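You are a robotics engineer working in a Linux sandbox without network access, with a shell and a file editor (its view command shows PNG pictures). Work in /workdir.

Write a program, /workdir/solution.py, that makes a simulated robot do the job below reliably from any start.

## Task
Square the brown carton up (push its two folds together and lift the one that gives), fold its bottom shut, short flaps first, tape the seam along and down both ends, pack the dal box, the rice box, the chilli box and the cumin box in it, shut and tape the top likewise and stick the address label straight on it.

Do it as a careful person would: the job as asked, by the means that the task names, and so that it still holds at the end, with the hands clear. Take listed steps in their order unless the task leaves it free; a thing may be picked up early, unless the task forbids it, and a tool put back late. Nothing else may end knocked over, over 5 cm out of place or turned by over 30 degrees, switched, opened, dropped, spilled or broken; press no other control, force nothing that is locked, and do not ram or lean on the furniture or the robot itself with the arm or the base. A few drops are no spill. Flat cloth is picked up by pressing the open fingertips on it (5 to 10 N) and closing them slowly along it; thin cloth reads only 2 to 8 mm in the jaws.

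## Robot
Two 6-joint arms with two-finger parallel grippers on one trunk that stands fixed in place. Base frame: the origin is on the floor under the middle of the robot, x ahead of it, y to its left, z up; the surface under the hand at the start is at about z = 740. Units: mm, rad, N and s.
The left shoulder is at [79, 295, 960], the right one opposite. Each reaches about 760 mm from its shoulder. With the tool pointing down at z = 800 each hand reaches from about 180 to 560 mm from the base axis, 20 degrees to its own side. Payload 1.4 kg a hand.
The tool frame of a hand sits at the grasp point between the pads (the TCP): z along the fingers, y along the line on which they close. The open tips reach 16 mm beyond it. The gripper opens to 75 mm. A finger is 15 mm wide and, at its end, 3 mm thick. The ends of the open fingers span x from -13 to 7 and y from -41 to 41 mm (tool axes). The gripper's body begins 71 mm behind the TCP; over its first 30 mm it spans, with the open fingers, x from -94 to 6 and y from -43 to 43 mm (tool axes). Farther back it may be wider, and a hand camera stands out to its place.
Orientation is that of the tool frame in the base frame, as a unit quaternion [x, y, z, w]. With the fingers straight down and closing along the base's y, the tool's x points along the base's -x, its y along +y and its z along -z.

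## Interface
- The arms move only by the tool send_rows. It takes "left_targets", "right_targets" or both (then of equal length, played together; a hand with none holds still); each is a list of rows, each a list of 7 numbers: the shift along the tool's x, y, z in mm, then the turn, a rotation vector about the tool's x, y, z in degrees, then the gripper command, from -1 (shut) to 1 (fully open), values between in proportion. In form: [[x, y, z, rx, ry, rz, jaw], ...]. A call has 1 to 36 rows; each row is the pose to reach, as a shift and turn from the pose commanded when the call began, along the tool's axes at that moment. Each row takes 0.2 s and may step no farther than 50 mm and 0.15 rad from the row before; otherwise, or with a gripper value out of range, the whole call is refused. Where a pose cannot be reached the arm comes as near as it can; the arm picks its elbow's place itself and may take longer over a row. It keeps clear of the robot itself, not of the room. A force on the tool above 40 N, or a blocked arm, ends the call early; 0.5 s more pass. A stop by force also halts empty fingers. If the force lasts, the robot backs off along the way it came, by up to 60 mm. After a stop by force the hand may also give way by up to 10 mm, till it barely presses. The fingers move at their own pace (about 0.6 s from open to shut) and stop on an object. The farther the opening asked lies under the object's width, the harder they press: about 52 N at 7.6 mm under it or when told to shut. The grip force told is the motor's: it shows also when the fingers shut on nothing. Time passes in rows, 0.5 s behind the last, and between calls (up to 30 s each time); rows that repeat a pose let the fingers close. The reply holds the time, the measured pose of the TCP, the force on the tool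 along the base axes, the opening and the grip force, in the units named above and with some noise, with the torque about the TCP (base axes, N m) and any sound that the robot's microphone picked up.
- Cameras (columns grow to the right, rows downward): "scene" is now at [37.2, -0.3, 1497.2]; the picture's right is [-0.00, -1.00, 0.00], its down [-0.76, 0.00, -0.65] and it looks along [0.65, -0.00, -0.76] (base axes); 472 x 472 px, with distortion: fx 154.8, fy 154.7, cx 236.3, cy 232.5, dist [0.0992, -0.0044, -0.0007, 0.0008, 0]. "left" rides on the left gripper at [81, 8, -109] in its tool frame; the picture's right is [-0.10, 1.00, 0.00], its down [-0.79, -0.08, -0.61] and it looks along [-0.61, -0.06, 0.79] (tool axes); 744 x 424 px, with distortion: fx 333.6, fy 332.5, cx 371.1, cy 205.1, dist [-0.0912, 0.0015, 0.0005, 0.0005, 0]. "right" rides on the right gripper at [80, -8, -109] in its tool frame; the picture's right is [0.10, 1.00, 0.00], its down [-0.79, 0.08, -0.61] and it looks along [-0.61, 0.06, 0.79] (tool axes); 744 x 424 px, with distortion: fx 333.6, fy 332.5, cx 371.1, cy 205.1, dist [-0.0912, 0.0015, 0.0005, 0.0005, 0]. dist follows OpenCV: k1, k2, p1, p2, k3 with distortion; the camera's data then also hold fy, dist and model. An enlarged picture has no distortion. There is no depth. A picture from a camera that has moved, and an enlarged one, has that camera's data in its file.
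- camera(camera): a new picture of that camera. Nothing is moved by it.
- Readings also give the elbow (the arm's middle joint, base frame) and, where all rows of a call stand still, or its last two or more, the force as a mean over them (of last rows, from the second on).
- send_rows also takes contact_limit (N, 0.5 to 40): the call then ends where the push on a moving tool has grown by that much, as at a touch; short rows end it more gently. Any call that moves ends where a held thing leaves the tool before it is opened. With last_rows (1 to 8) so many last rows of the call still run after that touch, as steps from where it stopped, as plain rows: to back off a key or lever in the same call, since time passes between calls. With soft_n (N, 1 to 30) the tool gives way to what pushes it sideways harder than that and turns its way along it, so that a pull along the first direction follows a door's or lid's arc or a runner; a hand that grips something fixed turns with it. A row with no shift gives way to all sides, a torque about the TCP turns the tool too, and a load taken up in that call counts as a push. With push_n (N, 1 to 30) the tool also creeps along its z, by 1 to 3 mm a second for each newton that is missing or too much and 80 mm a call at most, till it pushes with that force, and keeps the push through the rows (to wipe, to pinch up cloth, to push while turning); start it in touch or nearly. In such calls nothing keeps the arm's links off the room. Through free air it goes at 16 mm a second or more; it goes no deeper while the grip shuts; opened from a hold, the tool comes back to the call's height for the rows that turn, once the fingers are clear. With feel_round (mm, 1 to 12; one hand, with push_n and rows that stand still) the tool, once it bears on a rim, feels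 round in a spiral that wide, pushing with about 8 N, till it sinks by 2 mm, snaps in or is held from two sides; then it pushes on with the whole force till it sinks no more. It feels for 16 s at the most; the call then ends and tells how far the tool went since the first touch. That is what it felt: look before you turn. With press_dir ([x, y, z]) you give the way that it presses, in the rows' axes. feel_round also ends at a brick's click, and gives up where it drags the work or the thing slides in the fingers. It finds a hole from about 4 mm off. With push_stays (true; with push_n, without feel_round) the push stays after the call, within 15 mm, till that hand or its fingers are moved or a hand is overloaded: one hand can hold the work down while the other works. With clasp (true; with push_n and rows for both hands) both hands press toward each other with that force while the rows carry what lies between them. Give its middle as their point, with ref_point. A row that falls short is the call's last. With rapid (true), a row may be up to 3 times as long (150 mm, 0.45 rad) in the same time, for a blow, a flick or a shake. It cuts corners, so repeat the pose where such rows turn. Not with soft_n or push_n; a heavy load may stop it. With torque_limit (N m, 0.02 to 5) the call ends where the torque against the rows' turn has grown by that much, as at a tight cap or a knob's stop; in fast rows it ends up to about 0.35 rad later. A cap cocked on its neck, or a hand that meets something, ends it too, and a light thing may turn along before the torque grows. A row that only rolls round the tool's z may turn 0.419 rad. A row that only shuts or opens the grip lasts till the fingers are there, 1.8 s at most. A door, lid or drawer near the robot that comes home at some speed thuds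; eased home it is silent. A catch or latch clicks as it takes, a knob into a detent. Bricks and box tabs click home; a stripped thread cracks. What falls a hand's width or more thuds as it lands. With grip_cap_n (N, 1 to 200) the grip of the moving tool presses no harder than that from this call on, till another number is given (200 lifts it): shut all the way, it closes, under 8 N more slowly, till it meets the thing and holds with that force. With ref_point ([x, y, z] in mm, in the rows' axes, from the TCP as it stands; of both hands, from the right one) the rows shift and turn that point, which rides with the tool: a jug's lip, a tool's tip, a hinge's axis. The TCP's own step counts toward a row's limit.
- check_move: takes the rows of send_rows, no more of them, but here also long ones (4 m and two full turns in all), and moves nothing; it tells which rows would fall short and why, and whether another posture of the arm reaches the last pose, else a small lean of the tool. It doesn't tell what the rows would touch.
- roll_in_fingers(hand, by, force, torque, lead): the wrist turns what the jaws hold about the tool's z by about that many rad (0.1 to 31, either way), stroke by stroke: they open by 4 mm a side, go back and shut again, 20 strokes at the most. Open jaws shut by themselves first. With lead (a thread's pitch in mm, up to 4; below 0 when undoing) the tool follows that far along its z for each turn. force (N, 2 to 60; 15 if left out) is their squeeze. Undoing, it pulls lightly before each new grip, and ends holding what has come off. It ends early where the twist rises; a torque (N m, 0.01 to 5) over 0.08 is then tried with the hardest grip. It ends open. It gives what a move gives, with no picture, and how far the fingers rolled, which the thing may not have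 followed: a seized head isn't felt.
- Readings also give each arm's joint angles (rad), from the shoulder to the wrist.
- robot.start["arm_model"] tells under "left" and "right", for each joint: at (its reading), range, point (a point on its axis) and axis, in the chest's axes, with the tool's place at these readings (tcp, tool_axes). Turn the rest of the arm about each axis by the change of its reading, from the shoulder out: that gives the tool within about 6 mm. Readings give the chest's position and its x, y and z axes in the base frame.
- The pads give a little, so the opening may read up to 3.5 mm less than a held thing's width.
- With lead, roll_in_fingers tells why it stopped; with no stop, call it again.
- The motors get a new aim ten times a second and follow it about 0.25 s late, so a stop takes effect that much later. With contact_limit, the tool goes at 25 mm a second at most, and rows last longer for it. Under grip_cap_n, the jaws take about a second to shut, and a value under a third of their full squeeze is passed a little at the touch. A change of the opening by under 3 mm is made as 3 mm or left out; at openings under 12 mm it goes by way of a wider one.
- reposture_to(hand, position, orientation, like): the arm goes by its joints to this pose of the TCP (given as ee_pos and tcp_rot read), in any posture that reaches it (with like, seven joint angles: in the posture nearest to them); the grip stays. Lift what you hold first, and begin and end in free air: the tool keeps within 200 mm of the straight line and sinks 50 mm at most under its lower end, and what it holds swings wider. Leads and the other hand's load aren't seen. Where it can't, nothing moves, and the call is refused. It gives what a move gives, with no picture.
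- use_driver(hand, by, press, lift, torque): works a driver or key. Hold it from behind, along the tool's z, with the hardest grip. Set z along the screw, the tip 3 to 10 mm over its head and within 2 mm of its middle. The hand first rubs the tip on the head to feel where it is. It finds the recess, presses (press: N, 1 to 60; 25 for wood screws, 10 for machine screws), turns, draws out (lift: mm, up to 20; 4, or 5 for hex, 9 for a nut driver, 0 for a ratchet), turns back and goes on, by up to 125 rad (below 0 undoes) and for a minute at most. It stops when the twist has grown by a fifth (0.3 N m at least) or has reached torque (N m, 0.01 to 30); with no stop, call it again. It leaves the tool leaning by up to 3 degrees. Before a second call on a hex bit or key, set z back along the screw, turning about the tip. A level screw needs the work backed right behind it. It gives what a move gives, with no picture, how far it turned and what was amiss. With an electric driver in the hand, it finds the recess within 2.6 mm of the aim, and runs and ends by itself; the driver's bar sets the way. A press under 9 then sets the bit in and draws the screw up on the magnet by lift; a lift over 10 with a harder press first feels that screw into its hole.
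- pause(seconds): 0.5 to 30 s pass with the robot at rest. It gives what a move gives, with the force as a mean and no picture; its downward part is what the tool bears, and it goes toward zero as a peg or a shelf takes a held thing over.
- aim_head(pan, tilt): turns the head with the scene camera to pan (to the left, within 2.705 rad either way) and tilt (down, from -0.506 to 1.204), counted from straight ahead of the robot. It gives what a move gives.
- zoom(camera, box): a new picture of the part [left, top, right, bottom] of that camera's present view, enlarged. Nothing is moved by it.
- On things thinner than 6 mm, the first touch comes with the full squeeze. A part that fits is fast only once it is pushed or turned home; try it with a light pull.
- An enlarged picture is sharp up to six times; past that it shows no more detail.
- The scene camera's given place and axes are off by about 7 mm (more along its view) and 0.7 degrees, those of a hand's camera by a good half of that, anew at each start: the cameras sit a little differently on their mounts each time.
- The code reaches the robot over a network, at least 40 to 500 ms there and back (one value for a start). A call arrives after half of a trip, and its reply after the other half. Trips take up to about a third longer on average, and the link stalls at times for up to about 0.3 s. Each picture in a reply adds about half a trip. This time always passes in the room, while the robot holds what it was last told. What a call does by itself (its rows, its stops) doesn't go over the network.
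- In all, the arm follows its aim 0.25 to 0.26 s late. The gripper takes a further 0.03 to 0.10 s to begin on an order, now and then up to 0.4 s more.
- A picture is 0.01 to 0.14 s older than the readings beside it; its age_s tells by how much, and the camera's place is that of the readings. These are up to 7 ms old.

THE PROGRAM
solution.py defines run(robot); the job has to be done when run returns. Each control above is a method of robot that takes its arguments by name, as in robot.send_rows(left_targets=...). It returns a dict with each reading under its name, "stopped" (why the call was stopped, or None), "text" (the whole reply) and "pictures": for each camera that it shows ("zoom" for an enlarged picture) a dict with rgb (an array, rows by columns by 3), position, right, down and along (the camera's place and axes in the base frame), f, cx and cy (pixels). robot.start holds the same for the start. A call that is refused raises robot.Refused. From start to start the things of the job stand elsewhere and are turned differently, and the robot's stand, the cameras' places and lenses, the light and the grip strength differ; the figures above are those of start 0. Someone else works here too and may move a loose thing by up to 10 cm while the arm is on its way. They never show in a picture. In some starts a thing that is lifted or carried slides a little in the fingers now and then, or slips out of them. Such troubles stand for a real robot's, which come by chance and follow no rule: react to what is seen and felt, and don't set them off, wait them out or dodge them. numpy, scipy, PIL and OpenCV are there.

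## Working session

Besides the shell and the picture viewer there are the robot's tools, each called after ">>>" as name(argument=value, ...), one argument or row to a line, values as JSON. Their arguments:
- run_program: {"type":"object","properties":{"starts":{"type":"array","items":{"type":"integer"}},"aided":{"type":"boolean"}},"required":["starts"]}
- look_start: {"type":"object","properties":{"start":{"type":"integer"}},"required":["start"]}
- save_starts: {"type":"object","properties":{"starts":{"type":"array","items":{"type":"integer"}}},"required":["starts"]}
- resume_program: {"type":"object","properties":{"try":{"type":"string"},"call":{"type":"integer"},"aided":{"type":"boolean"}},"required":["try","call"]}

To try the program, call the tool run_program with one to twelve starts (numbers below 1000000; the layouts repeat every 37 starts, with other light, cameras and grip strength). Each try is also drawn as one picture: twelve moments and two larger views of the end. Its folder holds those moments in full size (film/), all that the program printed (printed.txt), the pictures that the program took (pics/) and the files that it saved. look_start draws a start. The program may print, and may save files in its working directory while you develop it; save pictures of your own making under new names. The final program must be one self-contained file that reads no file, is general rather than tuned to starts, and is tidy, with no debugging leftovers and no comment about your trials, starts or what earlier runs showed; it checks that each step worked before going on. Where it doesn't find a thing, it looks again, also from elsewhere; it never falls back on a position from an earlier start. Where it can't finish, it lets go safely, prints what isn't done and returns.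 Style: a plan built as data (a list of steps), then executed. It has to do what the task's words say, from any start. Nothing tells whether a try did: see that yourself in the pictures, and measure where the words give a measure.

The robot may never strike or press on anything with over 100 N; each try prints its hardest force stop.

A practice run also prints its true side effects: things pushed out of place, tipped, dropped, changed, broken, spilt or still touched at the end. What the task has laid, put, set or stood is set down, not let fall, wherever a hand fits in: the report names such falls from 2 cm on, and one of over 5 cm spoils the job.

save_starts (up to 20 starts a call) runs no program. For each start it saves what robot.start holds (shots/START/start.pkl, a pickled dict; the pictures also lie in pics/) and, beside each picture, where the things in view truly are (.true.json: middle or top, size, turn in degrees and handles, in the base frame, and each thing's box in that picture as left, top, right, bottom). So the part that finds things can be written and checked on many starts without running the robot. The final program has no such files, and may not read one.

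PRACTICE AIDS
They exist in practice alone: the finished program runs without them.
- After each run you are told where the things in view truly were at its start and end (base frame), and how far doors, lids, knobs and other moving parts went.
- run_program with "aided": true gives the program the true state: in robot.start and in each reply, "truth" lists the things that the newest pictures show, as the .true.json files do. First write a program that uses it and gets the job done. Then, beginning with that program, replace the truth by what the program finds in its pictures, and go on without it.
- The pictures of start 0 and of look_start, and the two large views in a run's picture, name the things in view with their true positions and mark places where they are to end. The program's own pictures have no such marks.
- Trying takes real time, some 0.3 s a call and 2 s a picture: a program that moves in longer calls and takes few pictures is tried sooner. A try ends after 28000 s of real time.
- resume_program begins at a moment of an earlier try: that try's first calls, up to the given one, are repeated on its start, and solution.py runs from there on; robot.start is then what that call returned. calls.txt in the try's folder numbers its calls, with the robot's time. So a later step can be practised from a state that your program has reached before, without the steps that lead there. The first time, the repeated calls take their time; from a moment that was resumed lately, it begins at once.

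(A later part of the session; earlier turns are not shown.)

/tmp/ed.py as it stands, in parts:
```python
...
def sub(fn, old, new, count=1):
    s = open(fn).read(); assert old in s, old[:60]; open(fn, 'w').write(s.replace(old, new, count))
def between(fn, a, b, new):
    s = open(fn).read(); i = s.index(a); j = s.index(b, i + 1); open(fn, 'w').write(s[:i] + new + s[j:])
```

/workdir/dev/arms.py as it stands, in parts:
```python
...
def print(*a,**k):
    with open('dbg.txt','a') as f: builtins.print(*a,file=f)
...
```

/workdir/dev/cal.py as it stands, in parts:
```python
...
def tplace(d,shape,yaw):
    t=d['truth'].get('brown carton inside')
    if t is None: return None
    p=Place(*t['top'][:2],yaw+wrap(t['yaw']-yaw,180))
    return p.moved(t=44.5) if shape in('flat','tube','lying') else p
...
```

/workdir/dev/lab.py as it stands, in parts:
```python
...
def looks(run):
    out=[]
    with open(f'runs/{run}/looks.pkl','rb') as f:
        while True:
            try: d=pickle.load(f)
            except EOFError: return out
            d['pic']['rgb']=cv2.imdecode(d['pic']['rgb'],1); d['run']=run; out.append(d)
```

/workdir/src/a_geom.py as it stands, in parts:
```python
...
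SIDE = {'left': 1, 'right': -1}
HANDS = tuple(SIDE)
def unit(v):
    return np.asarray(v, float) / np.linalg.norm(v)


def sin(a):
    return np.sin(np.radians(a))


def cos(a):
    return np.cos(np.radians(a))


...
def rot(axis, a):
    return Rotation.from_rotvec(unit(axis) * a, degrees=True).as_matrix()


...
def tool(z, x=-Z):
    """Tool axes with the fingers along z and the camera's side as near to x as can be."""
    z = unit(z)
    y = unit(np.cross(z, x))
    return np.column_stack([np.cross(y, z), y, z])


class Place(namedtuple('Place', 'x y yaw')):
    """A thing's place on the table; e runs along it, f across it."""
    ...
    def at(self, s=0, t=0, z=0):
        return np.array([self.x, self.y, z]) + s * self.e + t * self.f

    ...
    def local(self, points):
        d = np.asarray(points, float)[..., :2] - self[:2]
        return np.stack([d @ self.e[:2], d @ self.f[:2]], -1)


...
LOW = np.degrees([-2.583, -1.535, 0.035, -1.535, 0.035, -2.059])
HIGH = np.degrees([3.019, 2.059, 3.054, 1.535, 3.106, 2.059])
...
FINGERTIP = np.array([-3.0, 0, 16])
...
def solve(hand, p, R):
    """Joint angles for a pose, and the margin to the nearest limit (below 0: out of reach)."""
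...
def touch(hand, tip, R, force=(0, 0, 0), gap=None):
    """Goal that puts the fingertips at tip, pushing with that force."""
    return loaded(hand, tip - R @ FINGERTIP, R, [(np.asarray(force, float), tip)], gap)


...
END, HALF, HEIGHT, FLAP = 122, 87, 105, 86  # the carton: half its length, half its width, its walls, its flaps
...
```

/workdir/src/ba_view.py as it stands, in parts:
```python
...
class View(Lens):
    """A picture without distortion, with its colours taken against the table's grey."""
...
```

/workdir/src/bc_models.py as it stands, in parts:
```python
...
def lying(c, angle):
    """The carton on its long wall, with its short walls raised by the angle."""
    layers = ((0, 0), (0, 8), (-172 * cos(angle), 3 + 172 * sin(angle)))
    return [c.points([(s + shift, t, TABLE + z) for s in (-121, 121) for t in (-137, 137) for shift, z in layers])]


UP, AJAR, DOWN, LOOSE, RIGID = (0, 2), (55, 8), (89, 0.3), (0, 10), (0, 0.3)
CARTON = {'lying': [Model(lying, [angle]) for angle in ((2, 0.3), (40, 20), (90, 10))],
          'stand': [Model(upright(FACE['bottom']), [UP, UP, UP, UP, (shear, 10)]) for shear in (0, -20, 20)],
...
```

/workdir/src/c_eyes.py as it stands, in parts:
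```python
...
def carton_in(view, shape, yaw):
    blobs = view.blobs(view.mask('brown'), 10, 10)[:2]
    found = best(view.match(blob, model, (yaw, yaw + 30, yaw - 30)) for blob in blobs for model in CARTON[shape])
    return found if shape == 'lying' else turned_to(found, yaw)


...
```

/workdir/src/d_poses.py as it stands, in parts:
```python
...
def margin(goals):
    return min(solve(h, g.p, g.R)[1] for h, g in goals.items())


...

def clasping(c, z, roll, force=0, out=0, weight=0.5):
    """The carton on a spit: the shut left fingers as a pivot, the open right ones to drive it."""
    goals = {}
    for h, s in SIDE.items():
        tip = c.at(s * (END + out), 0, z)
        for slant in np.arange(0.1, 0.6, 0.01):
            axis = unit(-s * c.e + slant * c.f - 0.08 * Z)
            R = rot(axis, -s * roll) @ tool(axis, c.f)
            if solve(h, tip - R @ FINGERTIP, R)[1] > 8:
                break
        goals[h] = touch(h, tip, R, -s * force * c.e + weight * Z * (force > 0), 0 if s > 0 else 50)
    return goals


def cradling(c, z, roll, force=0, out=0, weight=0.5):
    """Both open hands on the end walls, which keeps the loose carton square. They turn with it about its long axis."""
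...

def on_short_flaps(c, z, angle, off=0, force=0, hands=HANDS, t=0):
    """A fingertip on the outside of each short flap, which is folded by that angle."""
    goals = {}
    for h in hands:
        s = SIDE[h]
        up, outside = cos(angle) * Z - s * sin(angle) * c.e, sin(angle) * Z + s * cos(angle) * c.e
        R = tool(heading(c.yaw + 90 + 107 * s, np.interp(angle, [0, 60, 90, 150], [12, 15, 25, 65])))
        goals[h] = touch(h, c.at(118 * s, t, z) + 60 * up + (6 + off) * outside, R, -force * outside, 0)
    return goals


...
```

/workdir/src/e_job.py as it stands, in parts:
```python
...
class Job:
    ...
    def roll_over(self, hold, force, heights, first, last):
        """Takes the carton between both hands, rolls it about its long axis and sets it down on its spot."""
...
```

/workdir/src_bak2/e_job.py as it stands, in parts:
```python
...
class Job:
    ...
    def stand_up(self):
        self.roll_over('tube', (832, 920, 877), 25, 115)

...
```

```bash
cd /workdir && sed -n 291,600p src/e_job.py; cat dev/real.py dev/full.py dev/cal.py dev/sum.py
```

```text
        rig.move(*[overbending(c, a, force=np.interp(a, [101, 120], [0, 4])) for a in range(104, 135, 3)], hold=10)
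        grep(self, 'bent')
        rig.move(*[overbending(c, a, 190) for a in range(135, 80, -5)], overbending(c, 80, 230))

    def square_up(self):
        for higher, hardest in ((0, 20), (-2, 24), (2, 24), (0, 28), (-4, 24), (4, 24)):
            self.place_flat()
            if self.prise(higher, hardest):
                self.overbend()
            self.rig.rest()
            self.look('lying')
            grep(self, 'raised %.0f' % self.joints[0])
            if self.joints[0] > 68:
                return
        raise Trouble('the folds did not give')

    # -- moving the carton

    def slide(self, z, line, to):
        """Takes the carton between two fingertips and slides it to another place. Standing on its flaps, it is lifted a little."""
        rig, c = self.rig, self.carton
        force, lift, turn = 4 + 1.5 * (len(BOXES) - len(self.boxes)), 12 * (z > 860), to.yaw - c.yaw
        on = lambda place, *how: squeezing(place, line + place.yaw - c.yaw, *how)
        tips = lambda: np.array([*(rig.tip('left') + rig.tip('right'))[:2] / 2, bearing(rig.tip('left') - rig.tip('right'))])
        rig.move(on(c, z, 0, 25))
        rig.move(on(c, z), on(c, z, force), step=8, hold=1)
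        wanted, aim = tips() + to - np.array(c), to
        rig.move(*[on(c.toward(to, k), z + lift, force) for k in np.linspace(0, 1, 3 + int(abs(turn) / 7))], step=15, hold=2)
        for attempt in range(3):
            lag = wrap(wanted - tips())
            grep(self, 'lag %s' % lag.round())
            if np.all(np.abs(lag) < [6, 6, 2]):
                break
            aim = Place(*(to + np.clip(aim + lag - to, -25, 25)))
            rig.move(on(aim, z + lift, force), step=10, hold=2)
        rig.move(on(to, z, force), on(to, z), on(to, z, 0, 25), step=10)
        self.carton = to
        return line + turn

    def centre(self, shape, z):
        """Brings the carton back to its spot if it has strayed."""
        c, aim = self.look(shape), self.spot
        for attempt in range(2):
            if c.distance(self.spot) < 25 and abs(c.yaw - self.spot.yaw) < 6:
                break
            self.rig.swing(squeezing(c, c.yaw, z + 70, out=70))
            line = self.slide(z, c.yaw, aim)
            self.rig.move(squeezing(aim, line, z + 70, out=70))
            self.rig.rest()
            c = self.look(shape)
            aim = aim.moved(turn=np.clip(aim.yaw - c.yaw, -12, 12))
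        return c

    def turn_round(self, side):
        rig, z = self.rig, FACE[side] - 35
        line = self.look(side).yaw
        rig.swing(squeezing(self.carton, line, z + 60, out=70))
        for yaw, normal in ((135, 0), (225, 90), (180 + self.spot.yaw, 180)):
            c = self.look(side)
            rig.move(*[squeezing(c, a, z, out=30) for a in np.linspace(line, c.yaw - normal, 10)])
            line = self.slide(z, c.yaw - normal, self.spot._replace(yaw=yaw))
        self.carton = self.spot
        rig.move(squeezing(self.carton, line, z + 60, out=70))
        rig.rest()

    def roll_over(self, hold, force, heights, first, last):
        """Takes the carton between both hands, rolls it about its long axis and sets it down on its spot."""
        rig, c, spot = self.rig, self.carton, self.spot
        low, high, end = heights
        rig.swing(hold(c, low + 70, first, out=60))
        rig.move(hold(c, low, first, out=25))
        rig.move(hold(c, low, first), hold(c, low, first, force), step=8, hold=1)
        grep(self, 'clasped')
        rig.move(hold(spot, high, first, force), step=10, hold=1)
        rig.move(*[hold(spot, high, a, force) for a in range(first, last + 1, 5)], hold=1)
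        grep(self, 'rolled')
        rig.move(hold(spot, end - 5, last, force, weight=0), step=8, hold=1)
        grep(self, 'down')
        rig.move(hold(spot, end, last), hold(spot, end, last, out=25), step=8)
        rig.move(hold(spot, end + 90, min(last, 160), out=70))
        self.carton = spot
        rig.rest()

    def stand_up(self):
        self.centre('lying', 829)
        self.roll_over(cradling, 8, (829, 920, 877), 0, 90)
        for attempt in range(3):
            c = self.look('stand')
            grep(self, 'shear %.0f' % self.joints[4])
            if abs(self.joints[4]) < 11 and c.distance(self.spot) < 25 and abs(c.yaw - self.spot.yaw) < 9:
                return
            self.roll_over(cradling, 8, (877, 890, 877), 90, 90)

    def flip(self):
        self.centre('bottom', 855)
        self.roll_over(clasping, 10, (855, 908, 814), 8, 188)

    # -- the flaps

    def fold_short(self, side):
        """At the bottom the flaps are overbent and stay. At the top the boxes are in the way of that, so a hand keeps them down."""
        rig, z = self.rig, FACE[side]
        c = self.look('stand') if side == 'bottom' else self.centre('open', z - 40)
        most, t = (160, 0) if side == 'bottom' else (105, -20)
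        on = lambda *how, **more: on_short_flaps(c, *how, t=t, **more)
        off = lambda *hands: rig.move(*[on(z, a, 10, hands=hands) for a in range(most - 10, 39, -10)], on(z + 20, 20, 70, hands=hands), step=20)
        rig.swing(on(z + 30, 0, 70), on(z, 0, 25))
        rig.move(*[on(z, a, force=np.interp(a, [0, 20, 90, 130], [0, 2, 2, 4])) for a in np.linspace(0, most, 1 + most // 10)], step=15)
        rig.pause(12)
        grep(self, 'short')
        if side == 'bottom':
            off(*HANDS)
            rig.rest()
        else:
            off('right')
            rig.swing(bridging(c, z, 80, back=220), bridging(c, z, 80, back=100), bridging(c, z, 70, back=55))
            rig.move(bridging(c, z, 0, 3, 55), bridging(c, z, 0, 3), bridging(c, z, -15, 15), step=8, hold=1)
            grep(self, 'bridge', True)
            off('left')

    def fold_long(self, side):
        """Creases one long flap after the other, while the other hand backs the carton up."""
        rig, z = self.rig, FACE[side]
        c = self.look('bottom ajar') if side == 'bottom' else self.carton
        near = lambda *how, s=0: on_near_flap(c.moved(s), z, *how)
        far = lambda *how, s=0: on_far_flap(c.moved(s), z, *how)
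        push = lambda angle: np.interp(angle, [0, 12], [0, 7.5])
        level = lambda angle: push(angle) * np.interp(angle, [40, 85], [1, 0])
        lever = lambda angle: np.interp(angle, [50, 90], [64, 56])

        def fold(stops):
            rig.move(*stops, step=12, hold=15)
            grep(self, 'long', True)

        def reach_behind():
            rig.swing(far(0, 85, 0, 25, s=-160), far(0, 45, 0, 25, s=-120))
            rig.move(far(0, 45, 0, 24, s=-60), far(0, 45, 0, 22, s=-10), far(0, 45, 0, 8), step=25, hold=1)

        rig.swing(near(0, 125, 0, 50, s=80), near(0, 64, 0, 12, s=40 * (side == 'top')))
        if side == 'top':
            rig.move(*[near(a, 70, 1.2 * push(a), s=40) for a in range(0, 71, 5)], step=12, hold=3)
            grep(self, 'near', True)
            fold([{**near(a, 66, 9, s=40), **bridging(c, z, lift, force, back)}
                  for a, lift, force, back in ((72, -8, 8, 0), (76, 0, 6, 45), (82, 5, 4, 90), (90, 15, 0, 130), (95, 80, 0, 220))])
            reach_behind()
        else:
            reach_behind()
            fold([{**near(a, lever(a), push(a)), **far(0, 43, level(a))} for a in range(0, 96, 5)])
        rig.move(near(80, 56, 0, 5), near(45, 56, 0, 12), near(0, 20, 0, 20), near(0, -16, 0, 15), step=20)
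        grep(self, 'eased')
        fold([{**near(0, -16, level(a)), **far(a, lever(a), push(a))} for a in range(0, 96, 5)])
        rig.move(*[far(a, 56, 0, 8) for a in (90, 75, 60, 45)], step=15)
        rig.move({**near(0, 80, 0, 50, s=60), **far(40, 56, 0, 50, s=-120)})
        rig.rest()

    # -- taping

    def hold_down(self, side):
        c, z = self.centre(side, FACE[side] - 35), FACE[side]
        grep(self, 'creased')
        self.rig.swing(holding(c, z + 110, 0, s=110), holding(c, z + 65, 0))
        self.rig.move(holding(c, z + 30, 4), holding(c, z, 12), holding(c, z, 22), step=8, hold=1)
        grep(self, 'held', True)

    def let_go(self, side):
        self.rig.move(holding(self.carton, FACE[side] + 10, 0), holding(self.carton, FACE[side] + 70, 0, s=130), step=20)
        self.rig.rest('left')

    def tape(self, side, up_to):
        """Tapes the right end and half the seam, till the tape is seen on the seam from that end up to that point."""
        for attempt in range(4):
            self.park_gun()
            self.hold_down(side)
            try:
                self.take_gun(True)
                self.roll_tape(side)
                self.lay_gun(self.gun_park, True)
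            except Slipped:
                self.free_hand('right')
            self.let_go(side)
            bare = self.eyes.bare_seam(self.look(side), side)
            grep(self, 'bare %s' % bare[[0, -1]] if len(bare) else 'taped')
            if not np.any(bare < up_to):
                return self.park_gun()
        raise Trouble('the tape did not stick')

    def roll_tape(self, side):
        """The stroke runs the way that the roller pays the tape out, which depends on how the gun lay."""
        rig, top = self.rig, FACE[side]
        gun = Roller(rig, self.look(side), self.eyes.gun_face)
        end, near, crest = -END - ROLLER_RADIUS, -HALF - ROLLER_SIDE, top + ROLLER_RADIUS
        rig.move({**on_gun(self.gun, True, 190, True), **holding(gun.c, top, 22)}, step=30)
        rig.swing(gun.at(-230, 0, top + 70))
        gun.fly((-80, -30, top + 60), (-15, near - 25, top + 50), (-15, near - 25, top - 25))
        gun.roll(-15, near, top - 25, across=2.5, feel=True)
        grep(self, 'side')
        gun.fly((-15, near - 20, top - 25), (-15, near - 20, top + 45), (-80, -30, top + 50), (end - 35, 0, top + 45))
        if gun.face > 0:
            gun.fly((end - 30, 0, top - 58))
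            rig.move(holding(gun.c, top, 22, 2))
            gun.roll(end, 0, top - 58, along=6)
            grep(self, 'wall')
            gun.roll(end, 0, top - 8, along=6, feel=True)
            grep(self, 'wall', True)
            gun.roll(end, 0, crest + 4, along=2)
            rig.move(holding(gun.c, top, 16))
            gun.roll(-110, 0, crest + 4)
            gun.roll(-110, 0, crest, down=7)
            grep(self, 'top')
            gun.roll(14, 0, crest, down=7)
            grep(self, 'mid')
            gun.fly((10, 0, top + 25), (0, 0, top + 110))
        else:
            gun.fly((end - 30, 0, top - 15))
            gun.roll(end, 0, top - 15, along=2, feel=True)
            gun.fly((end - 20, 0, top - 15), (end - 20, 0, top + 45), (14, 0, top + 45))
            gun.roll(14, 0, crest, down=7)
            grep(self, 'mid')
            gun.roll(-114, 0, crest, down=7)
            grep(self, 'top')
            gun.fly((-114, 0, top + 25), (end - 22, 0, top + 25))
            gun.roll(end - 15, 0, top - 10)
            rig.move(holding(gun.c, top, 22, 2))
            gun.roll(end, 0, top - 10, along=6)
            grep(self, 'wall')
            gun.roll(end, 0, top - 60, along=6)
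            grep(self, 'wall', True)
            gun.fly((end - 15, 0, top - 55), (end - 90, 0, top - 20))
        gun.fly((-230, 0, top + 70))

    # -- the label

    def stick_label(self):
        rig, top = self.rig, FACE['top']
        to = self.look('top').moved(t=-42)
        self.label = label = self.eyes.label(self.label)
        rig.swing(on_label(label, -110, 880, 30), on_label(label, -85, 822), hold=1)
        rig.move(on_label(label, -35, 812), step=12, hold=1)
        rig.jaws('right', 0)
        rig.move(on_label(label, -50, 830), on_label(label, -70, 890), step=8)
        rig.move(on_label(label, -80, top + 110))
        rig.swing(on_label(to, -27, top + 105, dip=32), hold=2)
        rig.move(on_label(to, -27, top + 4, dip=32), step=8, hold=2)
        rig.swing(pressing('left', to.at(60, 0, top + 70)), pressing('left', to.at(25, 0, top + 15)))
        rig.move(pressing('left', to.at(25, 0, top), 5), step=8, hold=2)
        rig.jaws('right', 12)
        rig.move(on_label(to, -70, top + 10, dip=32), step=8)
        rig.move(on_label(to, -130, top + 90, dip=32))
        rig.rest('right')
        for s in (40, 14, -14, -40):
            rig.move(*[pressing('left', to.at(s, t, top + z), force) for t in (-22, 22) for z, force in ((12, 0), (0, 6), (0, 6), (12, 0))], step=20)
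        rig.move(pressing('left', to.at(60, 0, top + 70)))
        rig.rest('left')


# ---------------------------------------------------------------- the plan

def shut(side):
    return [('fold the short flaps of the ' + side, Job.fold_short, side),
            ('fold the long flaps of the ' + side, Job.fold_long, side),
            ('tape one end and half the seam of the ' + side, Job.tape, side, 0),
            ('turn the carton round', Job.turn_round, side),
            ('tape the other end and half of the ' + side, Job.tape, side, END)]


PLAN = [('find the things', Job.survey),
        ('make room', Job.clear_boxes),
        ('square the carton up', Job.square_up),
        ('lay the tape gun ready', Job.park_gun),
        ('stand the carton bottom up', Job.stand_up),
        *shut('bottom'),
        ('turn the carton over', Job.flip),
        *[('pack the %s box' % name, Job.pack, name) for name in BOXES],
        *shut('top'),
        ('stick the label on', Job.stick_label),
        ('put the tape gun back', Job.return_gun)]
def record(rig, name, info):
    pic = dict(list(rig.state['pictures'].values())[0]); pic['rgb'] = cv2.imencode('.png', pic['rgb'])[1]; E = JOB[0].eyes
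    with open('looks.pkl', 'ab') as f: pickle.dump(dict(name=name, info=info, pic=pic, truth={t['name']: t for t in rig.state.get('truth', [])}, time=rig.state['time'], poses={h: rig.pose(h) for h in HANDS}, fix=E.fix, grey=E.grey), f)
def truth_place(rig, what, yaw, shape=None):
    t = T(rig, {'carton': 'brown carton inside', 'tape gun': 'red tape gun', 'label': 'address label'}.get(what, what))
    if t is None: return None
    if what == 'carton':
        p = Place(*t['top'][:2], yaw + wrap(t['yaw'] - yaw, 180)); return p.moved(t=44.5) if shape == 'lying' else p
    if what == 'tape gun': return Place(*t['centre'][:2], yaw + wrap(t['yaw'] - yaw)).moved(*((-55, 17) if t['tilt'] < 90 else (-62, -17)))
    return Place(*t['centre'][:2], yaw + wrap(t['yaw'] + 90 * (what == 'label') - yaw, 180))
def compare(rig, what, place, note, shape=None, tol=7):
    tol += 8 * what.endswith('box')
    tp = place and truth_place(rig, what, place.yaw, shape); e = np.r_[tp.local(place.at()), place.yaw - tp.yaw].round() if tp else None
    with open('err.txt', 'a') as f: builtins.print(round(rig.state['time']), what, shape, note, place and np.round(place), e, file=f)
    if place is None or tp and (np.abs(e) > [tol, tol, 3]).any(): log('   ?eye', what, shape, note, place and np.round(place), 'err', e)
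def patch_eyes():
    find, cm, bb, gb, cal, srch = Eyes.find, Eyes.carton, Eyes.box_below, Eyes.gun_below, Eyes.calibrate, Eyes.searches
    def f(self, what, finder, guess, *a):
        m = find(self, what, finder, guess, *a); shape = getattr(self, '_shape', None) if what == 'carton' else None
        record(self.rig, what, ('scene', guess and tuple(guess), shape))
        if self.fix.any(): compare(self.rig, what, m.place, '%.2f %s' % (m.score, np.round(m.joints)), shape)
        if guess and m.place.distance(guess) > 30: log('   moved', what, np.round(guess), np.round(m.place))
        return m
    def c(self, guess, shape): self._shape = shape; return cm(self, guess, shape)
    def b(self, name, guess):
        p = bb(self, name, guess); record(self.rig, name + ' box', ('left', tuple(guess), None)); compare(self.rig, name + ' box', p, 'hand', tol=14); return p
    def g(self, guess, spread):
        p = gb(self, guess, spread); record(self.rig, 'tape gun', ('right', tuple(guess), None)); compare(self.rig, 'tape gun', p, 'hand%d rise %d' % (spread, self.gun_rise), tol=14 + spread); return p
    def k(self): cal(self); log('   fix', self.fix.round(2))
    def s(self, z, hand):
        for n, v in enumerate(srch(self, z, hand)):
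            if n or JOB[0].spot: log('   search', n, z, hand)
            yield v
    Eyes.find, Eyes.carton, Eyes.box_below, Eyes.gun_below, Eyes.calibrate, Eyes.searches = f, c, b, g, k, s
patch_eyes()
def gun_true(rig):
    t = T(rig, 'red tape gun')
    if t is None or 'handles' not in t: return None
    p, R = rig.pose('right'); F = JOB[0].eyes.gun_face; u0, w0 = R[:, 0], -F * R[:, 2]; G0 = np.column_stack([u0, np.cross(u0, w0), w0]); c = np.array(t['centre'], float)
    def f(x):
        G = Rotation.from_rotvec(x).as_matrix() @ G0
        return np.r_[G @ [-93.5, 17, 0] - (t['handles'][0] - c), 1.5 * (np.degrees(np.arccos(G[2, 2])) - t['tilt']), (G[:2, 0] @ [-sin(t['yaw']), cos(t['yaw'])]) * 90, x * 2]
    G = Rotation.from_rotvec(least_squares(f, np.zeros(3)).x).as_matrix() @ G0
    return c + G @ [141, 50, 0], p + R @ ROLLER[F]
def grep(job, tag, pic=False):
    rig = job.rig
    if pic and PICS: job.eyes.zoom(job.carton.at(0, 0, 870), 260)
    rep(rig, tag)
    if 10 < rig.gap('right') < 35 and rig.pose('right')[0][2] > 900:
        g = gun_true(rig)
        if g: log('      roller true', truec(job).local(g[0]).round(), round(g[0][2]), 'err', (g[0] - g[1]).round())
def truec(job): return truth_place(job.rig, 'carton', job.carton.yaw) or job.carton
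PICS = True
def run(robot):
    job = Job(robot); restore(job); first = getattr(job, 'step', 0) + (0 if not hasattr(job, 'done') else job.done)
    for k, (what, step, *args) in list(enumerate(PLAN))[first:LAST]:
        job.step, job.done = k, 0
        log('==', k, what, 'call', NCALL[0], 't=%.0f' % job.rig.state['time'])
        step(job, *args)
        if k == 0: log('== spot', np.round(job.spot), 'flat', np.round(job.flat_spot), 'park', np.round(job.gun_park))
        job.done = 1; job.rig.pause(0.5); save_state(job.rig)
    log('== END', 't=%.0f' % job.rig.state['time'])
LAST = int('LASTSTEP')
exec(open('dev/lab.py').read())
import time
def calib(views,ms):
    model=CARTON['flat'][0]
    def miss(x): 
        parts=model.parts(Place(*x[6:9]))
        return np.concatenate([robust(Lens(v.picture,x[:6]).outside(m.outline,parts)+x[9],tol)/3 for v,m in zip(views,ms)]+[x[:6]/[.4,.4,.4,4,4,6],[(x[9]-.5)/.3]])
    x=np.r_[np.zeros(6),ms[0].place,.5]
    for tol in (20,5,1.5): x=least_squares(miss,x).x
    return x
def tplace(d,shape,yaw):
    t=d['truth'].get('brown carton inside')
    if t is None: return None
    p=Place(*t['top'][:2],yaw+wrap(t['yaw']-yaw,180))
    return p.moved(t=44.5) if shape in('flat','tube','lying') else p
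def show(v,m,mask,size=300):
    rgb=np.exp(v.colour[...,:1]+v.grey[0])*np.ones(3); im=np.ascontiguousarray(np.uint8(np.clip(rgb*(1-.5*v.dark[...,None])*np.where(mask[...,None],[1.2,.8,.5],1),0,255)))
    if m.score:
        for part in m.model.parts(m.place,*m.joints): cv2.polylines(im,[cv2.convexHull(np.int32(np.clip(v.project(part),-9999,9999)))],True,(0,255,255),1)
        for p in m.outline.astype(int): im[p[1],p[0]]=(255,0,255)
    return cv2.resize(im,None,fx=size/im.shape[0],fy=size/im.shape[0],interpolation=cv2.INTER_AREA)
import sys,glob,re
for d in sorted(glob.glob('/workdir/runs/%s_start*'%sys.argv[1]),key=lambda s:int(s.split('start')[-1])):
    try: L=open(d+'/dbg.txt').read().split('\n')
    except OSError: print(d,'no log'); continue
    step='';ev=[]
    for l in L:
        m=re.match(r'== (\d+|END)',l)
        if m: step=m.group(1); continue
        if 'left the tool' in l: ev.append('%s:slip%s@%s'%(step,'R' if 'right' in l else 'L',l.split()[1]))
        elif 'stopped in row' in l or 'stops so far' in l: ev.append('%s:STOP@%s'%(step,l.split()[1]))
        elif 'thud' in l or 'crack' in l or 'leant' in l: ev.append('%s:%s@%s'%(step,re.search('thud|crack|leant',l).group(0),l.split()[1]))
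        elif l.startswith('bare'): ev.append(step+':'+re.sub(r'\s+',' ',l.split(' t=')[0]))
        elif l.startswith('p32') and float(l.split()[1])<9: ev.append(step+':nogive')
        elif l.startswith('REDO'): ev.append(step+':'+l)
        elif '?eye' in l: ev.append(step+':?'+l.split()[1])
        elif 'search' in l[:12]: ev.append(step+':srch')
        elif 'resync' in l: ev.append(step+':sync')
        elif '!! reach' in l: ev.append(step+':reach')
        elif 'moved' in l[:9]: ev.append(step+':mv-'+l.split()[1])
        elif 'Error' in l or 'Trouble' in l or 'Slipped' in l or 'Refused' in l: ev.append('FAIL '+l[-75:].split('<run_path>.')[-1])
    o=[]
    for e in ev:
        if e not in o: o.append(e)
    print(d.split('start')[-1],'->',step,' '.join(e+('x%d'%ev.count(e) if ev.count(e)>1 else '') for e in o)[:int(sys.argv[2]) if len(sys.argv)>2 else 330])
```

```bash
cd /workdir && cat dev/dbg.py dev/lab.py dev/f.sh dev/ed.py; ls runs | tail -12; nproc
```

```text
# ======== development hooks
import os, pickle, glob, builtins, traceback
np.set_printoptions(suppress=True, linewidth=200)
def log(*a):
    with open('dbg.txt', 'a') as f: builtins.print(*a, file=f)
def T(rig, name):
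    for t in rig.state.get('truth', []):
        if t['name'] == name: return t
def cstate(rig):
    o = {}
    for t in rig.state.get('truth', []):
        n = t['name']
        if n.startswith('brown'):
            n = ''.join(w[0] for w in n.split()[2:]) or 'C'
            o[n] = t['now'] if 'now' in t else (t.get('centre', t.get('top')), t.get('yaw'), t.get('tilt'))
    return ' '.join('%s:%s' % (k, str(o[k]).replace('.0', '').replace(' ', '')) for k in (('i',) if 'i' in o else ('C',)) + ('lw','lbf','rbf','fbf','bbf','ltf','rtf','ftf','btf') if k in o and (k in 'iC' or min(abs(o[k]), abs(o[k] - 90)) > 2.2))
def rep(rig, tag='', hands=HANDS):
    o = []
    for h in hands:
        p, R = rig.pose(h)
        if np.linalg.norm(p - REST[h].p) < 30: continue
        o.append('%s tip%s e%s F%s g%.0f' % (h[0], rig.tip(h).round().astype(int), (p - rig.aim[h].p).round().astype(int), np.round(rig.state[h + '_contact_force']).astype(int), rig.gap(h)))
    log('%s t=%.0f' % (tag, rig.state['time']), ' | '.join(o), cstate(rig))
_send, _call = Rig.send, Rig.call
def send(self, rows, options):
    for h in rows[0]:
        ms = [solve(h, *r[h][:2]) for r in rows]; k = int(np.argmin([m[1] for m in ms]))
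        if ms[k][1] < 0.3: log('  !! reach', h, k, len(rows), rows[k][h].p.round(), ms[k][0].round(), round(ms[k][1], 1), [f.name + ':%d' % f.lineno for f in traceback.extract_stack()[-5:-2]])
    try: _send(self, rows, options)
    finally: save_state(self)
def call(self, name, **a):
    if name == 'reposture_to': log('  !! resync', a['hand'], (self.pose(a['hand'])[0] - REST[a['hand']].p).round())
    r = _call(self, name, **a); NCALL[0] += 1
    extra = [l for l in r['text'].split('\n') if l and not l.startswith(('time','left_','right_','chest','head pan','left joints','right joints'))]
    if name in ('send_rows', 'pause') and (extra or r['stopped']): log('  ##', round(r['time']), ' '.join(extra)[:330 if 'reach' in r['text'] else 70])
    return r
Rig.send, Rig.call = send, call
JOB = [None]; NCALL = [0]
def key(s): return np.r_[s['left_ee_pos'], s['right_ee_pos']]
def save_state(rig):
    d = {k: v for k, v in vars(JOB[0]).items() if k not in ('rig', 'eyes')}; E = JOB[0].eyes
    if JOB[0].spot is not None and not os.path.exists('rooms.pkl'): pickle.dump((E.edges.free, E.fixed.free, E.wide), open('rooms.pkl', 'wb'))
    e = {k: v for k, v in vars(E).items() if k not in ('rig', 'edges', 'fixed', 'wide') and not k.startswith('_')}
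    with open('state2.pkl', 'ab') as f: pickle.dump((rig.state['time'], key(rig.state), pack(rig.aim), pack(d), pack(e)), f)
def pack(v):
    if isinstance(v, (Place, Goal)): return ('@', type(v).__name__, tuple(v))
    if isinstance(v, dict): return {k: pack(x) for k, x in v.items()}
    if isinstance(v, list): return [pack(x) for x in v]
    return v
def unpack(v):
    if isinstance(v, tuple) and len(v) == 3 and isinstance(v[0], str) and v[0] == '@': return globals()[v[1]](*v[2])
    if isinstance(v, dict): return {k: unpack(x) for k, x in v.items()}
    if isinstance(v, list): return [unpack(x) for x in v]
    return v
def states(fn):
    with open(fn, 'rb') as f:
        while True:
            try: yield pickle.load(f)
            except EOFError: return
def restore(job):
    JOB[0] = job; s = job.rig.state; best = None
    if s['time'] == 0: return
    for fn in sorted(glob.glob('/workdir/runs/*/state2.pkl'))[::-1]:
        for e in states(fn):
            if -0.01 < s['time'] - e[0] < 4 and np.abs(e[1] - key(s)).max() < 3 and (best is None or e[0] > best[0]): best = e; src = fn
        if best and abs(best[0] - s['time']) < 0.01: break
    if best:
        job.rig.aim = unpack(best[2]); vars(job).update(unpack(best[3])); vars(job.eyes).update(unpack(best[4]))
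        E = job.eyes; E.edges, E.fixed = Room.__new__(Room), Room.__new__(Room); E.edges.free, E.fixed.free, E.wide = pickle.load(open(src.replace('state2', 'rooms'), 'rb'))
    log('restored', best and best[0], s['time'])

def guarded(f):
    def run(robot):
        try: f(robot)
        except Exception: log(traceback.format_exc()[-200:].replace('\n', ' '))
        try: robot.camera(camera='scene')
        except Exception: pass
    return run
import pickle,json,glob,os,sys,numpy as np
os.chdir('/workdir')
exec(''.join(open(f).read() for f in sorted(glob.glob('src/*.py')) if 'z_' not in f))
np.set_printoptions(suppress=True,linewidth=200,precision=2)
SURVEY=(0,3,7,13,17,20,24,29)
def survey(s): return pickle.load(open(f'runs/054_start{s}/survey.pkl','rb'))
def shot(s): return pickle.load(open(f'shots/{s}/start.pkl','rb'))
def truth_of(s):
    th={}
    for cc in ['scene','right','left']:
        for t in json.load(open('/workdir/shots/%d/pics/000_%s.true.json'%(s,cc)))['things']: th[t['name']]=t
    return th
def tile(ims,cols,fn='v/a.png'):
    ims=[np.uint8(np.clip(i,0,255)) for i in ims]; ims=[np.dstack([i]*3) if i.ndim==2 else i for i in ims]
    H,W=max(i.shape[0] for i in ims),max(i.shape[1] for i in ims); m=np.zeros((H*-(-len(ims)//cols),W*cols,3),np.uint8)
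    for k,i in enumerate(ims): m[k//cols*H:k//cols*H+i.shape[0],k%cols*W:k%cols*W+i.shape[1]]=i
    cv2.imwrite(fn,m[...,::-1])
def load(fn):
    d=json.load(open(fn[:-4]+'.json')); d={k:(np.array(v,float) if isinstance(v,list) and k not in('box',) else v) for k,v in d.items()}
    d['rgb']=cv2.imread(fn)[...,::-1].copy(); return d
def topview(view,place,z,s=(-200,200),t=(-120,120),res=1.0):
    S,Tt=np.meshgrid(np.arange(s[0],s[1],res),np.arange(t[0],t[1],res))
    return view.sample(view.picture['rgb'],place.at(0,0,z)+S[...,None]*place.e+Tt[...,None]*place.f)

def looks(run):
    out=[]
    with open(f'runs/{run}/looks.pkl','rb') as f:
        while True:
            try: d=pickle.load(f)
            except EOFError: return out
            d['pic']['rgb']=cv2.imdecode(d['pic']['rgb'],1); d['run']=run; out.append(d)
#!/bin/bash
grep -v 'heard: rip' | sed 's/  */ /g; s/\[ /[/g; s/,None//; s/\.0\b//g; s/\. / /g; s/\.\]/]/g' | cut -c1-${W:-190}
import re
def sub(fn, old, new, count=1):
    s = open(fn).read(); assert old in s, old[:60]; open(fn, 'w').write(s.replace(old, new, count))
def between(fn, a, b, new):
    s = open(fn).read(); i = s.index(a); j = s.index(b, i + 1); open(fn, 'w').write(s[:i] + new + s[j:])
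075_start2
075_start7
076_start2
077_start2
078_start0
078_start1
078_start3
078_start4
078_start5
078_start6
078_start8
078_start9
2
```

```bash
cd /workdir && cat > /tmp/t1.py <<'E'
exec(open('dev/cal.py').read())
for run in ['078_start0','078_start1','078_start3','078_start4','078_start5','078_start6','078_start8','078_start9']:
    for d in looks(run):
        if d['name']=='carton' and d['info'][2] in('flat','tube') and d['fix'].any():
            v=View(d['pic'],d['fix'],d['grey']); yaw=d['info'][1][2] if d['info'][1] else 85
            m=carton_in(v,'lying',yaw)
            if not m.score: print(run,'none'); continue
            tp=tplace(d,'lying',m.place.yaw); w=d['truth'].get('brown carton left wall',{}).get('now')
            print(run[4:],d['info'][2],'%.2f'%m.score,m.joints.round(),w,np.r_[tp.local(m.place.at()),m.place.yaw-tp.yaw].round(1))
E
python3 /tmp/t1.py | head -50; grep -n "flat" src_bak2/*.py | head -5; grep -h "carton flat" runs/078_start{1,3,5}/err.txt | head
```

```text
start0 flat 0.98 [0.] None [-2.4  6.5  0.5]
start0 flat 0.98 [-0.] None [-1.2  6.9  0.4]
start0 flat 0.98 [-0.] None [-1.   7.2  0. ]
start0 flat 0.97 [1.] None [0.3 7.  0.3]
start0 tube 0.97 [30.] None [ 3.3  6.5 -0.2]
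start0 tube 0.97 [25.] None [3.1 5.8 0.1]
start0 tube 0.97 [19.] None [3.4 6.6 0.1]
start1 flat 0.97 [181.] None [-168.1    4.6    0.1]
start1 flat 0.97 [-1.] None [2.2 4.4 0.3]
start1 flat 0.97 [-1.] None [0.8 4.3 0.5]
start1 flat 0.97 [-1.] None [0.2 5.2 0.2]
start1 tube 0.95 [79.] None [5.9 3.7 0.5]
start3 flat 0.97 [-1.] None [-0.   4.9  1. ]
start3 flat 0.97 [-2.] None [0.3 7.8 0.7]
start3 flat 0.97 [-2.] None [0.3 8.2 0.7]
start3 flat 0.94 [2.] 2.3 [ 3.4  7.1 -0. ]
start3 flat 0.97 [-2.] None [-0.1  8.3  0.2]
start3 flat 0.97 [-2.] None [0.5 7.6 0.1]
start3 flat 0.95 [181.] 2.2 [-167.1    7.1    0.5]
start3 flat 0.97 [-1.] None [0.5 5.8 1.1]
start3 flat 0.97 [-2.] None [0.2 7.3 0.9]
start3 tube 0.97 [81.] None [2.8 6.4 0.2]
start3 tube 0.97 [81.] None [2.7 6.2 0.2]
start4 flat 0.97 [-1.] None [0.8 4.  1.2]
start4 flat 0.97 [-1.] None [1.3 4.4 1.1]
start4 flat 0.97 [-2.] None [0.1 5.  0.6]
start4 flat 0.97 [-2.] None [0.3 5.  0.1]
start4 flat 0.97 [-2.] None [1.8 4.6 1. ]
start4 flat 0.97 [-1.] None [0.8 3.6 0.6]
start4 flat 0.97 [-1.] None [0.5 4.5 0.2]
start4 flat 0.97 [-2.] None [0.6 4.7 0.9]
start4 flat 0.97 [-1.] None [0.5 4.5 1.1]
start4 flat 0.97 [182.] None [-167.6    6.3    0.4]
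start4 flat 0.97 [-1.] None [0.7 3.2 0.9]
start4 flat 0.97 [182.] None [-167.8    4.7    0. ]
start4 flat 0.97 [-1.] None [0.5 4.4 0.6]
start5 flat 0.97 [182.] None [-167.9    8.5   -0. ]
start5 flat 0.97 [-2.] None [0.9 7.9 0.4]
start5 flat 0.98 [-1.] None [0.9 8.1 0.2]
start5 tube 0.93 [82.] None [2.5 6.6 0.6]
start6 flat 0.97 [-1.] None [-4.2  4.8  0.8]
start6 flat 0.97 [-1.] None [-3.4  5.2  0.7]
start6 flat 0.97 [-2.] None [-3.5  5.6  0.6]
start6 flat 0.97 [-1.] None [-3.1  4.8  0.3]
start6 tube 0.95 [82.] None [-1.9  4.4 -0.1]
start8 flat 0.97 [-1.] None [0.  7.3 0.6]
start8 flat 0.97 [-1.] None [0.7 7.4 0.7]
start8 flat 0.98 [-1.] None [-1.8  7.6  0.2]
start8 flat 0.97 [-1.] None [-1.4  8.1  1. ]
start8 flat 0.97 [-2.] None [-2.1  7.8  0.1]
src_bak2/a_geom.py:1:"""Squares up a flat carton, tapes its bottom, packs four boxes, tapes the top and labels it."""
src_bak2/d_poses.py:37:    """The left fingers flat on both long flaps."""
src_bak2/d_poses.py:89:    """The flat of the right fingers behind the far long flap, slanting toward it as far as the wrist allows."""
src_bak2/d_poses.py:107:    """A fingertip on each fold of the flat carton, the right one raised with its wall by that angle."""
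src_bak2/e_job.py:39:        self.carton = self.spot = self.flat_spot = None
18 carton flat 0.97 [] [512. -49.  71.] [-0.  2.  0.]
141 carton flat 0.97 [] [512. -49.  71.] [1. 2. 0.]
162 carton flat 0.97 [] [457.  44.  92.] [0. 1. 0.]
179 carton flat 0.97 [] [450.  53.  94.] [-0.  2.  0.]
15 carton flat 0.97 [] [454. -53.  80.] [-3.  4.  0.]
172 carton flat 0.96 [] [455. -50.  80.] [1. 4. 0.]
191 carton flat 0.96 [] [452.  42.  91.] [-0.  5.  0.]
224 carton flat 0.94 [] [422. 264.  93.] [1. 0. 2.]
246 carton flat 0.97 [] [457.  69.  89.] [-1.  5. -0.]
263 carton flat 0.97 [] [456.  66.  90.] [-0.  4. -0.]
```

```bash
cd /workdir && python3 - <<'E'
exec(open('dev/ed.py').read())
sub('src/bc_models.py',"    layers = ((0, 0), (0, 8), (-172 * cos(angle), 3 + 172 * sin(angle)))","    angle = np.clip(angle, -5, 125)\n    layers = ((0, 4), (0, 11), (-172 * cos(angle), 6 + 172 * sin(angle)))")
sub('src/bc_models.py',"for angle in ((2, 0.3), (40, 20), (90, 10))]","for angle in ((2, 0.3), (35, 10), (80, 10))]")
E
python3 /tmp/t1.py | awk '{print}' | sed -n '1,70p' | awk 'NR%3==1 || /tube/' | head -40
cat > /tmp/t2.py <<'E'
exec(open('dev/cal.py').read())
for c in (Place(448,41,93),Place(440,-20,86),Place(460,100,100),Place(420,30,93)):
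  for z,roll,out in ((829,0,0),(899,0,60),(920,0,0),(920,45,0),(920,90,0),(877,90,0),(967,90,70)):
    g=cradling(c,z,roll,8*(out==0),out)
    print(np.round(c),z,roll,out,[(solve(h,*g[h][:2])[0].round().astype(int).tolist(),round(solve(h,*g[h][:2])[1])) for h in g])
  if c.x==440:break
print(LOW.round(),HIGH.round())
E
python3 /tmp/t2.py
```

```text
start0 flat 0.98 [-0.] None [-2.3  4.8  0.6]
start0 flat 0.97 [-0.] None [0.1 5.3 0.5]
start0 tube 0.97 [29.] None [ 3.7  5.  -0.2]
start0 tube 0.97 [25.] None [3.9 4.4 0.2]
start0 tube 0.96 [19.] None [4.  5.1 0.1]
start1 flat 0.97 [-2.] None [0.6 3.7 0.6]
start1 tube 0.94 [79.] None [5.4 1.7 0.5]
start3 flat 0.97 [1.] None [-2.4  5.   0.1]
start3 flat 0.93 [-1.] 2.3 [2.5 3.6 1. ]
start3 flat 0.94 [-1.] 2.2 [3.1 3.8 0.7]
start3 tube 0.97 [81.] None [3.8 5.  0.2]
start3 tube 0.96 [81.] None [5.4 4.7 0.2]
start4 flat 0.97 [-1.] None [1.3 3.9 0.9]
start4 flat 0.97 [-3.] None [1.2 4.1 1.2]
start4 flat 0.97 [-3.] None [0.2 4.  1. ]
start4 flat 0.97 [-2.] None [0.4 3.1 0.8]
start5 flat 0.97 [-2.] None [0.8 6.8 0.4]
start5 tube 0.92 [76.] None [17.1  5.2  1.1]
start6 flat 0.97 [-3.] None [-3.9  5.1  0.8]
start6 tube 0.95 [81.] None [ 1.   2.7 -0.1]
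start8 flat 0.97 [-1.] None [-0.1  6.   0.5]
start8 flat 0.97 [-3.] None [-1.8  7.7  1.1]
start8 flat 0.97 [2.] 4.5 [-1.4  6.4  0.2]
start8 tube 0.97 [79.] None [7.  4.8 0. ]
start8 tube 0.97 [81.] None [2.7 5.4 0. ]
start9 flat 0.97 [-1.] None [1.7 5.2 0.4]
start9 tube 0.92 [78.] None [1.5 6.  0. ]
[448  41  93] 829 0 0 [([-4, 63, 138, -86, 5, -90], 1), ([10, 62, 130, -86, 13, -90], 1)]
[448  41  93] 899 0 60 [([-16, 44, 148, -86, 6, -90], 1), ([-3, 45, 137, -86, 6, -90], 2)]
[448  41  93] 920 0 0 [([-4, 38, 146, -86, 5, -90], 1), ([10, 40, 138, -86, 13, -90], 1)]
[448  41  93] 920 45 0 [([-3, 17, 131, -3, 6, -101], 4), ([10, 23, 129, -30, 11, -78], 9)]
[448  41  93] 920 90 0 [([-3, 33, 98, 60, 8, -101], 6), ([9, 32, 99, 29, 8, -71], 6)]
[448  41  93] 877 90 0 [([-3, 37, 101, 52, 8, -101], 6), ([9, 37, 103, 21, 8, -71], 6)]
[448  41  93] 967 90 70 [([-12, 30, 82, 86, 28, -109], 2), ([-1, 36, 77, 80, 19, -104], 8)]
[440 -20  86] 829 0 0 [([6, 63, 132, -86, 8, -90], 2), ([1, 64, 141, -86, 10, -90], 1)]
[440 -20  86] 899 0 60 [([-6, 44, 141, -86, 6, -90], 1), ([-13, 44, 149, -86, 4, -90], 1)]
[440 -20  86] 920 0 0 [([6, 39, 140, -86, 8, -90], 1), ([1, 37, 150, -86, 10, -90], 1)]
[440 -20  86] 920 45 0 [([6, 22, 127, -14, 7, -90], 5), ([0, 15, 139, -28, 9, -83], 7)]
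[440 -20  86] 920 90 0 [([6, 35, 93, 52, 7, -90], 5), ([0, 25, 110, 35, 8, -80], 6)]
[440 -20  86] 877 90 0 [([6, 40, 96, 44, 7, -90], 5), ([0, 30, 113, 26, 8, -80], 6)]
[440 -20  86] 967 90 70 [([-2, 34, 74, 83, 28, -103], 5), ([-11, 27, 90, 82, 21, -110], 6)]
[-148.  -88.    2.  -88.    2. -118.] [173. 118. 175.  88. 178. 118.]
```

```bash
cd /workdir && cat > /tmp/t2.py <<'E'
exec(open('dev/cal.py').read())
def crad(c,z,roll,a0,slant,out=0):
    o=[]
    for h,s in SIDE.items():
        tip=c.at(s*(END+out),0,z); R=rot(c.e,roll+a0)@tool(slant*c.f-s*c.e,c.f)
        o.append(solve(h,tip-R@FINGERTIP,R)[1])
    return min(o)
cs=[Place(60 + r * cos(a), r * sin(a), 87 + a+d) for a,r,d in ((6,390,0),(-6,390,0),(16,390,0),(6,350,0),(6,430,0),(6,390,-6),(6,390,6),(0,410,0))]
for a0 in (15,25,35):
  for slant in (0.25,0.4,0.55):
    print(a0,slant,[[round(crad(c,z,r,a0,slant,o)) for z,r,o in ((829,0,0),(920,90,0),(877,90,0))] for c in cs])
E
python3 /tmp/t2.py | tr -d ' '
```

```text
150.25[[0,12,12],[-16,0,7],[-8,12,12],[-10,12,12],[8,6,12],[-11,-11,-3],[-16,0,7],[-3,4,11]]
150.4[[-7,15,19],[-20,2,10],[-20,10,18],[-18,19,19],[3,8,16],[-12,-3,4],[-20,2,10],[-6,6,14]]
150.55[[-12,15,23],[-23,1,10],[-28,4,13],[-24,21,26],[-2,7,15],[-14,-1,8],[-23,1,10],[-9,5,13]]
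250.25[[10,1,9],[-2,-15,-8],[9,-2,7],[4,8,11],[10,-8,-1],[-4,-21,-14],[-2,-15,-8],[10,-10,-3]]
250.4[[11,3,10],[-4,-17,-7],[2,-17,-3],[1,10,18],[19,-7,1],[0,-16,-9],[-4,-17,-7],[8,-11,-2]]
250.55[[7,1,9],[-5,-26,-10],[-5,-19,-14],[-3,9,17],[16,-17,-2],[1,-15,-7],[-5,-26,-10],[7,-14,-5]]
350.25[[11,-10,-3],[10,-38,-27],[9,-24,-19],[11,-2,5],[10,-22,-14],[-8,-31,-25],[10,-38,-27],[11,-26,-19]]
350.4[[20,-10,-3],[14,-35,-30],[17,-26,-22],[19,-2,6],[20,-25,-19],[14,-30,-22],[14,-35,-30],[20,-35,-22]]
350.55[[25,-14,-5],[14,-34,-30],[13,-27,-23],[15,-3,4],[29,-34,-21],[17,-34,-24],[14,-34,-30],[25,-34,-29]]
```

```bash
cd /workdir && python3 - <<'E'
exec(open('dev/ed.py').read())
between('src/d_poses.py','def clasping','def on_short_flaps','''def clasping(c, z, roll, force=0, out=0, weight=0.5, loose=False):
    """The carton on a spit: the shut left fingers as a pivot, the open right ones to drive it.

    The wrists need a slant. A loose carton would shear with a slant across the open fingers, so for it that turns downward."""
    goals = {}
    for h, s in SIDE.items():
        tip = c.at(s * (END + out), 0, z)
        for slant in np.arange(0.1, 0.6, 0.01):
            aside = slant * rot(c.e, np.interp(roll, [0, 90], [40, 90])) @ c.f if loose else slant * c.f - 0.08 * Z
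            axis = unit(aside - s * c.e)
            R = tool(axis, rot(c.e, roll) @ c.f) if loose else rot(axis, -s * roll) @ tool(axis, c.f)
            if solve(h, tip - R @ FINGERTIP, R)[1] > 8:
                break
        goals[h] = touch(h, tip, R, -s * force * c.e + weight * Z * (force > 0), 0 if s > 0 else 64 if loose else 50)
    return goals


''')
sub('src/e_job.py',"def roll_over(self, hold, force, heights, first, last):","def roll_over(self, force, heights, first, last):")
sub('src/e_job.py',"        low, high, end = heights\n","        low, high, end = heights\n        hold = lambda *how, **more: clasping(*how, loose=last < 100, **more)\n")
sub('src/e_job.py',"self.roll_over(cradling, ","self.roll_over(",9)
sub('src/e_job.py',"self.roll_over(clasping, ","self.roll_over(",9)
sub('src/e_job.py',"min(last, 160), out=70","last - 25, out=70")
E
cat > /tmp/t2.py <<'E'
exec(open('dev/cal.py').read())
cs=[Place(60 + r * cos(a), r * sin(a), 87 + a+d) for a,r,d in ((6,390,0),(-6,390,0),(16,390,0),(6,350,0),(6,430,0),(6,390,-6),(6,390,6),(0,410,0))]
for c in cs:
    o=[]
    for z,r,out in ((899,0,60),(829,0,25),(829,0,0),(920,0,0),(920,45,0),(920,90,0),(877,90,0),(877,90,25),(967,65,70),(947,90,60)):
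        g=clasping(c,z,r,8*(out==0),out,loose=True)
        o.append('%d/%d,%d/%d'%(margin(g),np.degrees(np.arcsin(g['right'].R[:,1]@c.e)),*[np.degrees(np.arccos(abs(g[h].R[:,2]@c.e))) for h in HANDS]))
    print(np.round(c),' '.join(o))
E
python3 /tmp/t2.py
```

```text
[448.  41.  93.] 1/-12,30/30 1/-16,30/30 1/-15,23/22 1/-15,23/22 5/-4,17/5 4/-3,6/7 4/-3,6/7 8/0,14/10 1/-5,30/24 8/0,24/12
[448. -41.  81.] 1/-11,30/30 1/-16,30/30 1/-15,22/23 1/-15,22/23 4/-4,19/4 4/-3,6/7 4/-3,6/7 8/0,14/10 1/-5,30/27 3/0,30/15
[435. 107. 103.] 1/-11,30/30 1/-15,30/30 1/-14,23/22 1/-14,23/22 4/-4,20/5 4/-3,7/7 4/-3,7/7 8/0,18/10 1/-5,30/26 8/0,27/23
[408.  37.  93.] 1/-12,30/30 1/-16,30/30 1/-15,23/23 1/-15,23/23 4/-4,15/4 4/-3,6/7 4/-3,6/7 8/0,15/10 1/-5,30/26 8/0,24/14
[488.  45.  93.] 1/-12,30/30 1/-15,30/30 1/-15,23/22 1/-15,23/22 5/-4,18/5 4/-3,6/7 4/-3,6/7 8/0,14/10 1/-4,30/23 7/0,30/15
[448.  41.  87.] 1/-16,30/30 1/-19,30/30 1/-17,23/22 1/-2,23/2 1/-4,23/4 7/-3,13/5 7/-3,13/5 8/0,24/8 1/-1,30/10 1/0,31/10
[448.  41.  99.] 1/-6,30/30 1/-11,30/30 1/-12,23/22 1/-12,23/22 4/-9,4/19 4/-1,7/6 4/-1,7/6 8/0,10/14 1/-5,27/30 3/0,15/30
[470.   0.  87.] 1/-12,30/30 1/-16,30/30 1/-15,22/23 1/-15,22/23 4/-4,17/4 4/-3,6/7 4/-3,6/7 8/0,14/10 1/-5,30/24 6/0,30/12
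```

```bash
cd /workdir && python3 - <<'E'
exec(open('dev/ed.py').read())
sub('src/d_poses.py',"np.interp(roll, [0, 90], [40, 90])","np.interp(roll, [25, 115], [38, 96])")
sub('src/d_poses.py',"[1] > 8:\n                break\n        goals[h] = touch(h, tip, R, -s * force * c.e + w","[1] > 7:\n                break\n        goals[h] = touch(h, tip, R, -s * force * c.e + w")
sub('src/e_job.py',"loose=last < 100","loose=last < 150")
sub('src/e_job.py',"877), 0, 90)","877), 25, 115)")
sub('src/e_job.py',"877), 90, 90)","877), 115, 115)")
sub('/tmp/t2.py',"clasping(c,z,r,","clasping(c,z,r+25,")
E
python3 /tmp/t2.py
```

```text
[448.  41.  93.] 1/-4,30/20 7/-2,23/9 4/-2,7/2 4/-2,7/2 3/-2,5/4 3/-1,5/7 3/-1,5/7 7/2,10/9 7/2,21/12 3/6,30/19
[448. -41.  81.] 2/-5,30/23 7/-2,23/9 4/-2,7/2 4/-2,7/2 3/-2,5/4 4/0,7/6 3/0,5/6 7/2,16/9 7/2,26/13 1/4,31/14
[435. 107. 103.] 1/-5,30/22 7/-2,28/10 3/-2,11/2 3/-2,11/2 4/-2,6/5 3/-1,5/6 3/-1,5/6 7/2,9/9 7/3,23/17 1/10,30/30
[408.  37.  93.] 1/-5,30/22 7/-2,24/9 4/-2,7/2 4/-2,7/2 3/-2,5/4 3/0,5/7 3/0,5/7 7/2,8/9 7/2,21/12 7/5,28/15
[488.  45.  93.] 1/-4,30/18 7/-2,23/9 4/-2,7/2 4/-2,7/2 3/-3,5/4 3/-1,5/7 3/-1,5/7 7/2,13/9 7/2,24/13 1/10,30/30
[448.  41.  87.] 1/-1,30/8 1/-1,30/5 6/-3,21/4 6/-2,21/2 7/-3,12/4 6/-1,17/6 6/-1,12/5 7/2,23/7 3/1,30/9 1/2,32/9
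[448.  41.  99.] 2/-7,23/30 7/-5,9/23 4/-2,2/7 4/-2,2/7 3/-1,4/5 4/0,6/7 3/0,6/5 7/5,9/16 7/5,13/26 1/11,14/31
[470.   0.  87.] 2/-4,30/20 7/-2,22/9 4/-2,6/2 4/-2,6/2 3/-2,5/4 4/-1,6/7 3/-1,5/7 7/2,14/9 7/2,24/11 1/5,31/16
```

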